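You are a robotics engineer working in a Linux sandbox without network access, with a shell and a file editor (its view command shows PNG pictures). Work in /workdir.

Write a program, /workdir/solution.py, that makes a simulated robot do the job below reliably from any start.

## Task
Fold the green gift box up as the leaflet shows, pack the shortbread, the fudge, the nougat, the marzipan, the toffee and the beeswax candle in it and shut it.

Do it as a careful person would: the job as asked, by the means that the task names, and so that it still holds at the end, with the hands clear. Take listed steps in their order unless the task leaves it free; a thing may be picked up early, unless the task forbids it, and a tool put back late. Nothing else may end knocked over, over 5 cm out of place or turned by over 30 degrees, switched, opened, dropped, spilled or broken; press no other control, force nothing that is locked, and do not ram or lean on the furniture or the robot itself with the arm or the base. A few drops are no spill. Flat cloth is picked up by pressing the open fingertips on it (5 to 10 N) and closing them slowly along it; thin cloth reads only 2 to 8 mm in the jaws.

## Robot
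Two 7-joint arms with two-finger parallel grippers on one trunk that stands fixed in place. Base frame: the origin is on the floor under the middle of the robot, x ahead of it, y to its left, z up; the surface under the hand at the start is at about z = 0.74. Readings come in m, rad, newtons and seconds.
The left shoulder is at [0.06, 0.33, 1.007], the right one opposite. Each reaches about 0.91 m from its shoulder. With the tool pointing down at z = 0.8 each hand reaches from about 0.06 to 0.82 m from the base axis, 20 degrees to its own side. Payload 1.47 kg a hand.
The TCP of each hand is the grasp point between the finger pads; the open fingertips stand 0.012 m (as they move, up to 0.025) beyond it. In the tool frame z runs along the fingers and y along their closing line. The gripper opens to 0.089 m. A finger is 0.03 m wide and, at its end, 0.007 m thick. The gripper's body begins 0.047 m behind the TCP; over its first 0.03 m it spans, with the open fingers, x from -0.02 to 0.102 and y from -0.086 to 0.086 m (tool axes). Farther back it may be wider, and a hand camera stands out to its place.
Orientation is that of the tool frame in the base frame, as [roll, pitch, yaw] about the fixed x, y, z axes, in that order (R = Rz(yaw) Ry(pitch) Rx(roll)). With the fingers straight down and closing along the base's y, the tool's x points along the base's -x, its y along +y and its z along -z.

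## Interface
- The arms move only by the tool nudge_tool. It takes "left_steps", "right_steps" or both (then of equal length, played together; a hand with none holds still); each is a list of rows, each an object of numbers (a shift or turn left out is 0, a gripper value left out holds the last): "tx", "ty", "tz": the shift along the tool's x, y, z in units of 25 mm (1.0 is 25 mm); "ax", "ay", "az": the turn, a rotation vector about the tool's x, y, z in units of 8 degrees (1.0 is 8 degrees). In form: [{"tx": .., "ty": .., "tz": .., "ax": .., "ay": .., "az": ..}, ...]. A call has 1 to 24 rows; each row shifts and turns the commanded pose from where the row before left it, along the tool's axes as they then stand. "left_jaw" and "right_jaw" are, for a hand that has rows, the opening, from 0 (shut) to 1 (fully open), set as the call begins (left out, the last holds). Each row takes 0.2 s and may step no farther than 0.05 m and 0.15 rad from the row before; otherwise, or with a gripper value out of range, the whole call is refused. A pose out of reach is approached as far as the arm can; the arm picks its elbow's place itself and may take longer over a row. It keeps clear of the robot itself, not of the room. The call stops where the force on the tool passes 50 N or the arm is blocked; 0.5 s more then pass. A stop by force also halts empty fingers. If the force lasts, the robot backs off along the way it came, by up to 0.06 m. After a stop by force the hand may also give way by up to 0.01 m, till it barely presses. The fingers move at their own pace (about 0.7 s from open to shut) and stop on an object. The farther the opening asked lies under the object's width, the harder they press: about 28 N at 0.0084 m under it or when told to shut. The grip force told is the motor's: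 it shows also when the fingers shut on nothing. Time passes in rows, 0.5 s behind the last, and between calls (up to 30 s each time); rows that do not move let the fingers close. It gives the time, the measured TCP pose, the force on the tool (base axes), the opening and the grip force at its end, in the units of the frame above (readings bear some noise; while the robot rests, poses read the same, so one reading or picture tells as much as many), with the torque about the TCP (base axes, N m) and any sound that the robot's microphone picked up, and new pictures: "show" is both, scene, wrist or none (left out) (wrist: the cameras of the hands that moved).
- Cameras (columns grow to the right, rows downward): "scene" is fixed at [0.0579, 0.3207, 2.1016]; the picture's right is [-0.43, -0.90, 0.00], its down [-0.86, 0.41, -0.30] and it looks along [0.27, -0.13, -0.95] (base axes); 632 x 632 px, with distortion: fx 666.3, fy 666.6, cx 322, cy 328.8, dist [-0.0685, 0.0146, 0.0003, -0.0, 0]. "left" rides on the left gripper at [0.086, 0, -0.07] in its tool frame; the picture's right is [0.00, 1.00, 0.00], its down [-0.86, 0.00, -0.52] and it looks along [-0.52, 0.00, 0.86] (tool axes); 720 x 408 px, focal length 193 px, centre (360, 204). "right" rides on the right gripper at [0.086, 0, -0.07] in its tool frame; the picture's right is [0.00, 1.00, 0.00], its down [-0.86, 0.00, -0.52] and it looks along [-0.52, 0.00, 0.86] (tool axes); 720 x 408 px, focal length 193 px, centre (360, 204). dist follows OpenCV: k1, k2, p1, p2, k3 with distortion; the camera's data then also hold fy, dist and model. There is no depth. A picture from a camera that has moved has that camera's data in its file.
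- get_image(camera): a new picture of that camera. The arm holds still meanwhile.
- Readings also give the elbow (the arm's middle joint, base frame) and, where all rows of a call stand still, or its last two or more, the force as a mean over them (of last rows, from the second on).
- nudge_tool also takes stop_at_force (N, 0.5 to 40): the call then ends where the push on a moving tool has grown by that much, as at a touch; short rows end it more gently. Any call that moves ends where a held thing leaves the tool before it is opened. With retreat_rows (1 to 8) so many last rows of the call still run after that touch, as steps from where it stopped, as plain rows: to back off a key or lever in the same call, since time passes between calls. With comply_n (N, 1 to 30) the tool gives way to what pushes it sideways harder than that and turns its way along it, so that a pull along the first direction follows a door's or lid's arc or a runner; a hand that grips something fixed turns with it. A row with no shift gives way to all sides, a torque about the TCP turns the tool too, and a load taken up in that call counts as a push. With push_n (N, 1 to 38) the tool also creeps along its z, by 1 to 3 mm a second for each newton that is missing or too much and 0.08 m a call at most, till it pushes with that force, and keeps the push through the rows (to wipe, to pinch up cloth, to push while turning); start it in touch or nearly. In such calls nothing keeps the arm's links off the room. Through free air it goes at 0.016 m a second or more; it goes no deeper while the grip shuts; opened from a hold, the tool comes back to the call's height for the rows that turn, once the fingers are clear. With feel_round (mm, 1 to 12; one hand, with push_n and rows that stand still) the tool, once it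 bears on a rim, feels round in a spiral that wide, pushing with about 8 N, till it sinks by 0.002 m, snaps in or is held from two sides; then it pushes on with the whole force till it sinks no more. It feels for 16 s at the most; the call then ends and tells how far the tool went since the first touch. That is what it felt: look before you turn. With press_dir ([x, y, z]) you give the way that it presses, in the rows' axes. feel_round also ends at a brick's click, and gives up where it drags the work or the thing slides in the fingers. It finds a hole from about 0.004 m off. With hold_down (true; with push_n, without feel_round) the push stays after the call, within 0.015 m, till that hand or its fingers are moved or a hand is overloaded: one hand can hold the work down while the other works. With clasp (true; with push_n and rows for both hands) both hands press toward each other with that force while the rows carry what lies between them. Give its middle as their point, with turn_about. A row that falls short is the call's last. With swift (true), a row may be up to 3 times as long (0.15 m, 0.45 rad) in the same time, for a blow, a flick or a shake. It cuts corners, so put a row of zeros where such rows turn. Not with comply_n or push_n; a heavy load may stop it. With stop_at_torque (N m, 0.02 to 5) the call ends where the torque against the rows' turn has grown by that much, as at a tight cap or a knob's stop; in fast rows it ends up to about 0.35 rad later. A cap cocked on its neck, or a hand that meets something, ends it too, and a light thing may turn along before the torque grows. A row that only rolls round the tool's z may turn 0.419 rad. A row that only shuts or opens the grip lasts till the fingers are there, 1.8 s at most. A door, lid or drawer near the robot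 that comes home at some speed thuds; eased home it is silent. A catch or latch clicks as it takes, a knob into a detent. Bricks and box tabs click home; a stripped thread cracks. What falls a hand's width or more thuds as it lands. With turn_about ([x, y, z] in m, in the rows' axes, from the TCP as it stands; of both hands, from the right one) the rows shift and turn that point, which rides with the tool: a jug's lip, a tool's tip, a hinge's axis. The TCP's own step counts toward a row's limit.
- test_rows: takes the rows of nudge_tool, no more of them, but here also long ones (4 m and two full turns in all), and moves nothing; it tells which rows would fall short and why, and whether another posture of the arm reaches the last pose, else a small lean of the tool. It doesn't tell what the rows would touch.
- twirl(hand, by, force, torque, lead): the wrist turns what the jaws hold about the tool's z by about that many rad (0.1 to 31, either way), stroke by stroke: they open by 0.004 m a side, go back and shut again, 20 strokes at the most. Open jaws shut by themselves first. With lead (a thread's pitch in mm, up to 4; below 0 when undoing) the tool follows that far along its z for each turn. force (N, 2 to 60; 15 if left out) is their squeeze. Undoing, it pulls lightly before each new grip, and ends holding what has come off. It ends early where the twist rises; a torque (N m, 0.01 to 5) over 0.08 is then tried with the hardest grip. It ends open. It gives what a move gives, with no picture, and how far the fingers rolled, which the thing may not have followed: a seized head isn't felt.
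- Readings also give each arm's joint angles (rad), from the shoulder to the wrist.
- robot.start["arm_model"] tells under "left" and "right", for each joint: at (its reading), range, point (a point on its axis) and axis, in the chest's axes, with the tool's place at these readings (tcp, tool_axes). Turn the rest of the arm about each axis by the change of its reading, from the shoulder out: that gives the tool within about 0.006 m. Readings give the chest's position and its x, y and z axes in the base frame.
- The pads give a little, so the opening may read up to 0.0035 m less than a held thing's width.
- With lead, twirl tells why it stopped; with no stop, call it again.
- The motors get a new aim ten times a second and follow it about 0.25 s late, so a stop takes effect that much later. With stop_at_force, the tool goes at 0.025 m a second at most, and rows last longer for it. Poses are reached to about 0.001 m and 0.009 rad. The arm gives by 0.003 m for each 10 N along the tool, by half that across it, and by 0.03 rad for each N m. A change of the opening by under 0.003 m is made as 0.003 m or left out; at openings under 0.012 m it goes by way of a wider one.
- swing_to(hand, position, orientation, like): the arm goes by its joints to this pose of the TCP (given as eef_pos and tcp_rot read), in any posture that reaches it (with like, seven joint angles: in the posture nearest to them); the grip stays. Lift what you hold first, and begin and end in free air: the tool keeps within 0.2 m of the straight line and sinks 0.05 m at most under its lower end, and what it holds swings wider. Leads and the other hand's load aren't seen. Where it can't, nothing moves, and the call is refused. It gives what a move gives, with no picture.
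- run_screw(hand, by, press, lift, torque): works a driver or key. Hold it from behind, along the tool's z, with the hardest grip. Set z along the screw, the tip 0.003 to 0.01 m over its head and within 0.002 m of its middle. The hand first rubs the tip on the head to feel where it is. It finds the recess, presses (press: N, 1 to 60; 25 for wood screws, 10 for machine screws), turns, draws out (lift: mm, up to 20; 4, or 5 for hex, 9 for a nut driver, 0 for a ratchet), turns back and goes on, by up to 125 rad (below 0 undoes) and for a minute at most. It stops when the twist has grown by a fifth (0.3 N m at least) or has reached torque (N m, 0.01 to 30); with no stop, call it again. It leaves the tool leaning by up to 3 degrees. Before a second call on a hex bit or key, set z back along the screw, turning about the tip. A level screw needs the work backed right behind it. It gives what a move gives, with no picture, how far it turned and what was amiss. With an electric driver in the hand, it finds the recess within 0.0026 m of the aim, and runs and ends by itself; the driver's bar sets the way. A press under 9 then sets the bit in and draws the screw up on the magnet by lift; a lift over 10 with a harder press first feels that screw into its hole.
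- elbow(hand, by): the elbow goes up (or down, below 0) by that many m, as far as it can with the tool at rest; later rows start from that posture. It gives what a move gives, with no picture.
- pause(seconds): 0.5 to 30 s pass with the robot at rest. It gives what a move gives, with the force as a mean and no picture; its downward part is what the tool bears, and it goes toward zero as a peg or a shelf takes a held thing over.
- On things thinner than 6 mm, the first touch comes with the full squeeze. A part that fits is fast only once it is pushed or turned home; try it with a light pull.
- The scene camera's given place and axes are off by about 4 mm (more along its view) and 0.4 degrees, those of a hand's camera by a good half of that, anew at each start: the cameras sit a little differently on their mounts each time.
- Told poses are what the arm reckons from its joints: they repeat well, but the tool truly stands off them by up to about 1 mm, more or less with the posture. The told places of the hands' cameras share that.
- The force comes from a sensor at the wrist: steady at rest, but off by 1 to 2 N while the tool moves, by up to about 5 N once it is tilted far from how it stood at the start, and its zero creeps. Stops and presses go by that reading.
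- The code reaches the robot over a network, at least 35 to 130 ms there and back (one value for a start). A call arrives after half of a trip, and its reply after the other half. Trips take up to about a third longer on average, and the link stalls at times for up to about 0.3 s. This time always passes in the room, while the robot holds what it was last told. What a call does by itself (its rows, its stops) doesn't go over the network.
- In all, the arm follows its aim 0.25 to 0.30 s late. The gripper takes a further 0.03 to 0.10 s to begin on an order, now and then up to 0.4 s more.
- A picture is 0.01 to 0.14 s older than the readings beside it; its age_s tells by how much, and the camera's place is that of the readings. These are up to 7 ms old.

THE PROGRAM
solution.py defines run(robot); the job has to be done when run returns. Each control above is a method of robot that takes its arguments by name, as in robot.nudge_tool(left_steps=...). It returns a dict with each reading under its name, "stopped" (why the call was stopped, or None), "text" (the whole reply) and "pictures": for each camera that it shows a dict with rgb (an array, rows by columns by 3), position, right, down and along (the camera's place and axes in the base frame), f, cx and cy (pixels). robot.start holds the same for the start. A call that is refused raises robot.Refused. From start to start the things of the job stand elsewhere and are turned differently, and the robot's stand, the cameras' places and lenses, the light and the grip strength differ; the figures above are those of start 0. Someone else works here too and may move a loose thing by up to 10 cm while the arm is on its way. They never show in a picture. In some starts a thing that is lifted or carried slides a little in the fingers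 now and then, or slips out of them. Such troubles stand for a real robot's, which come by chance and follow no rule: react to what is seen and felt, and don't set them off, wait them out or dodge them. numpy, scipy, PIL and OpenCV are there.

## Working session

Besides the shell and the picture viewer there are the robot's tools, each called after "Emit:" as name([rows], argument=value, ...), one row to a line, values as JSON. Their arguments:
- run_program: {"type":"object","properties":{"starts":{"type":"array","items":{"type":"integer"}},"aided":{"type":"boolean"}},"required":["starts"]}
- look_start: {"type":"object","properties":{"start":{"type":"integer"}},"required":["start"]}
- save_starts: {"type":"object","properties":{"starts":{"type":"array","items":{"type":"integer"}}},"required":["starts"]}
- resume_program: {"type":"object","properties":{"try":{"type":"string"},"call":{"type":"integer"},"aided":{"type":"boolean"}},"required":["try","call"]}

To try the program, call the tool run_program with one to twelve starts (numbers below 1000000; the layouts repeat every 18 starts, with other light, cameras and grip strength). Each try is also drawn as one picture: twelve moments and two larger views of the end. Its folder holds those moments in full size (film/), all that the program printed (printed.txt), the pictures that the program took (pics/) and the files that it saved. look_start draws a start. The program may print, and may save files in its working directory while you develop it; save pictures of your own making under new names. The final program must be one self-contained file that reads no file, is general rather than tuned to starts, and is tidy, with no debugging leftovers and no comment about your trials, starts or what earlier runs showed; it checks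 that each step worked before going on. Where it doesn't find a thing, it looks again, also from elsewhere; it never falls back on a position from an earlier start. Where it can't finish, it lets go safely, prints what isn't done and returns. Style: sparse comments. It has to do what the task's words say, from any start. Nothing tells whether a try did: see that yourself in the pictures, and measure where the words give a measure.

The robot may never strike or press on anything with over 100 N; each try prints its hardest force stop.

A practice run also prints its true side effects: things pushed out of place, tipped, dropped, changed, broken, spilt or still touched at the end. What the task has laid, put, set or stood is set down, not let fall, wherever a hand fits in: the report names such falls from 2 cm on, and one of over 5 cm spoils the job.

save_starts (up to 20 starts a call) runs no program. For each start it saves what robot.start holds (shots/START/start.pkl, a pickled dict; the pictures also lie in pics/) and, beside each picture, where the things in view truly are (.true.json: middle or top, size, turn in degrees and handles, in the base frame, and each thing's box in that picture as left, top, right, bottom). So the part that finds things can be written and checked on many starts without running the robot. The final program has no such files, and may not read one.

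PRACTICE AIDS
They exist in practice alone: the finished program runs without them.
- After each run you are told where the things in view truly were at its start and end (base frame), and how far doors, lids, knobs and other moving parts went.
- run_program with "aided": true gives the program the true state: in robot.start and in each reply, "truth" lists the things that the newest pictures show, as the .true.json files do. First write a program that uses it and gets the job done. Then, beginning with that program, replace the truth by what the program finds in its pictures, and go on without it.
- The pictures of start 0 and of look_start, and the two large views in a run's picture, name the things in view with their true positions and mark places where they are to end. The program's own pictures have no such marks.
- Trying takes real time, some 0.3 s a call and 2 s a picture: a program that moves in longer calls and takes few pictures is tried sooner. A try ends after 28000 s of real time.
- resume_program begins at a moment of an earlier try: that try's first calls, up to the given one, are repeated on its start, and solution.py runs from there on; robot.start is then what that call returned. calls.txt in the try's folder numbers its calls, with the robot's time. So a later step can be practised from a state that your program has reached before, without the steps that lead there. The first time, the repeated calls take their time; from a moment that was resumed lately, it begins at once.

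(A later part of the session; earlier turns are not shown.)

View /workdir/pics/packed.png

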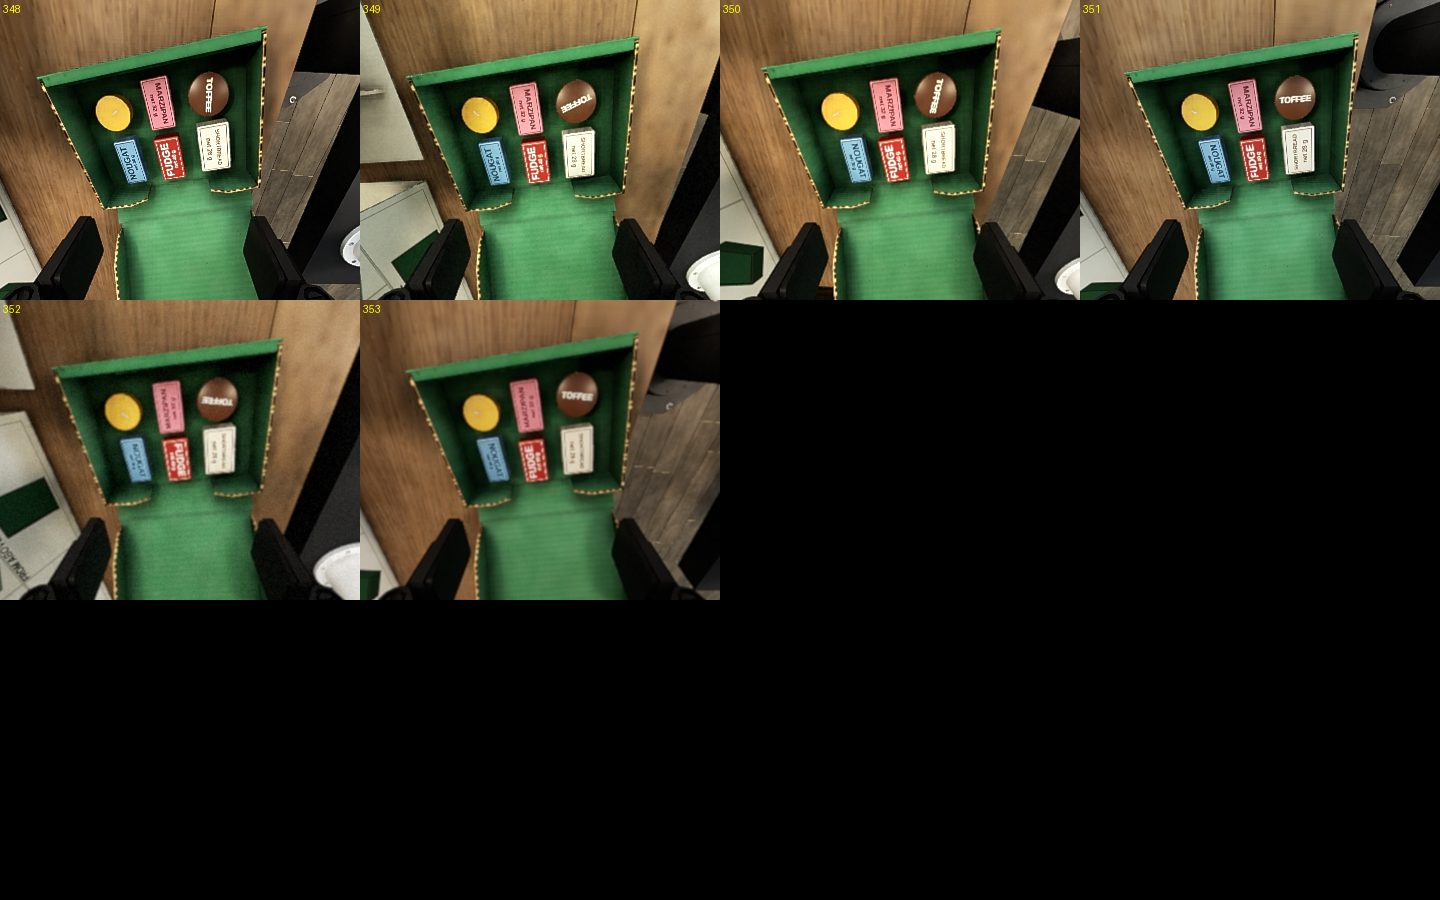

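View /workdir/pics/ends.png

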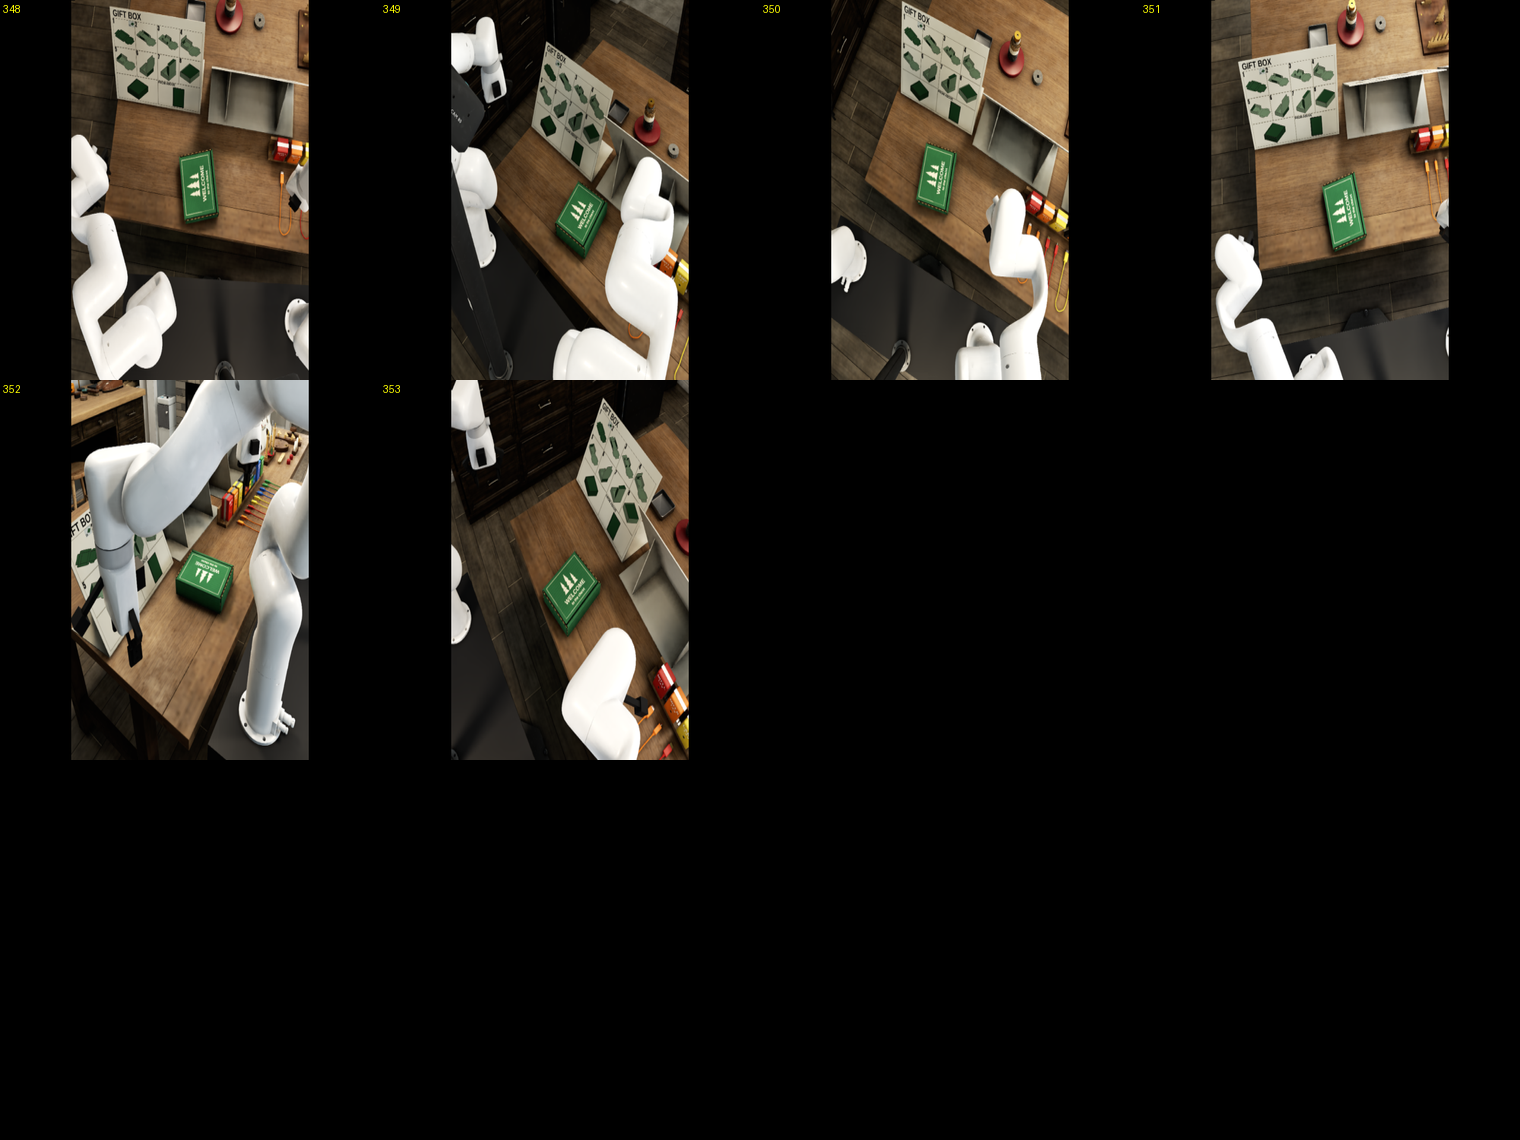

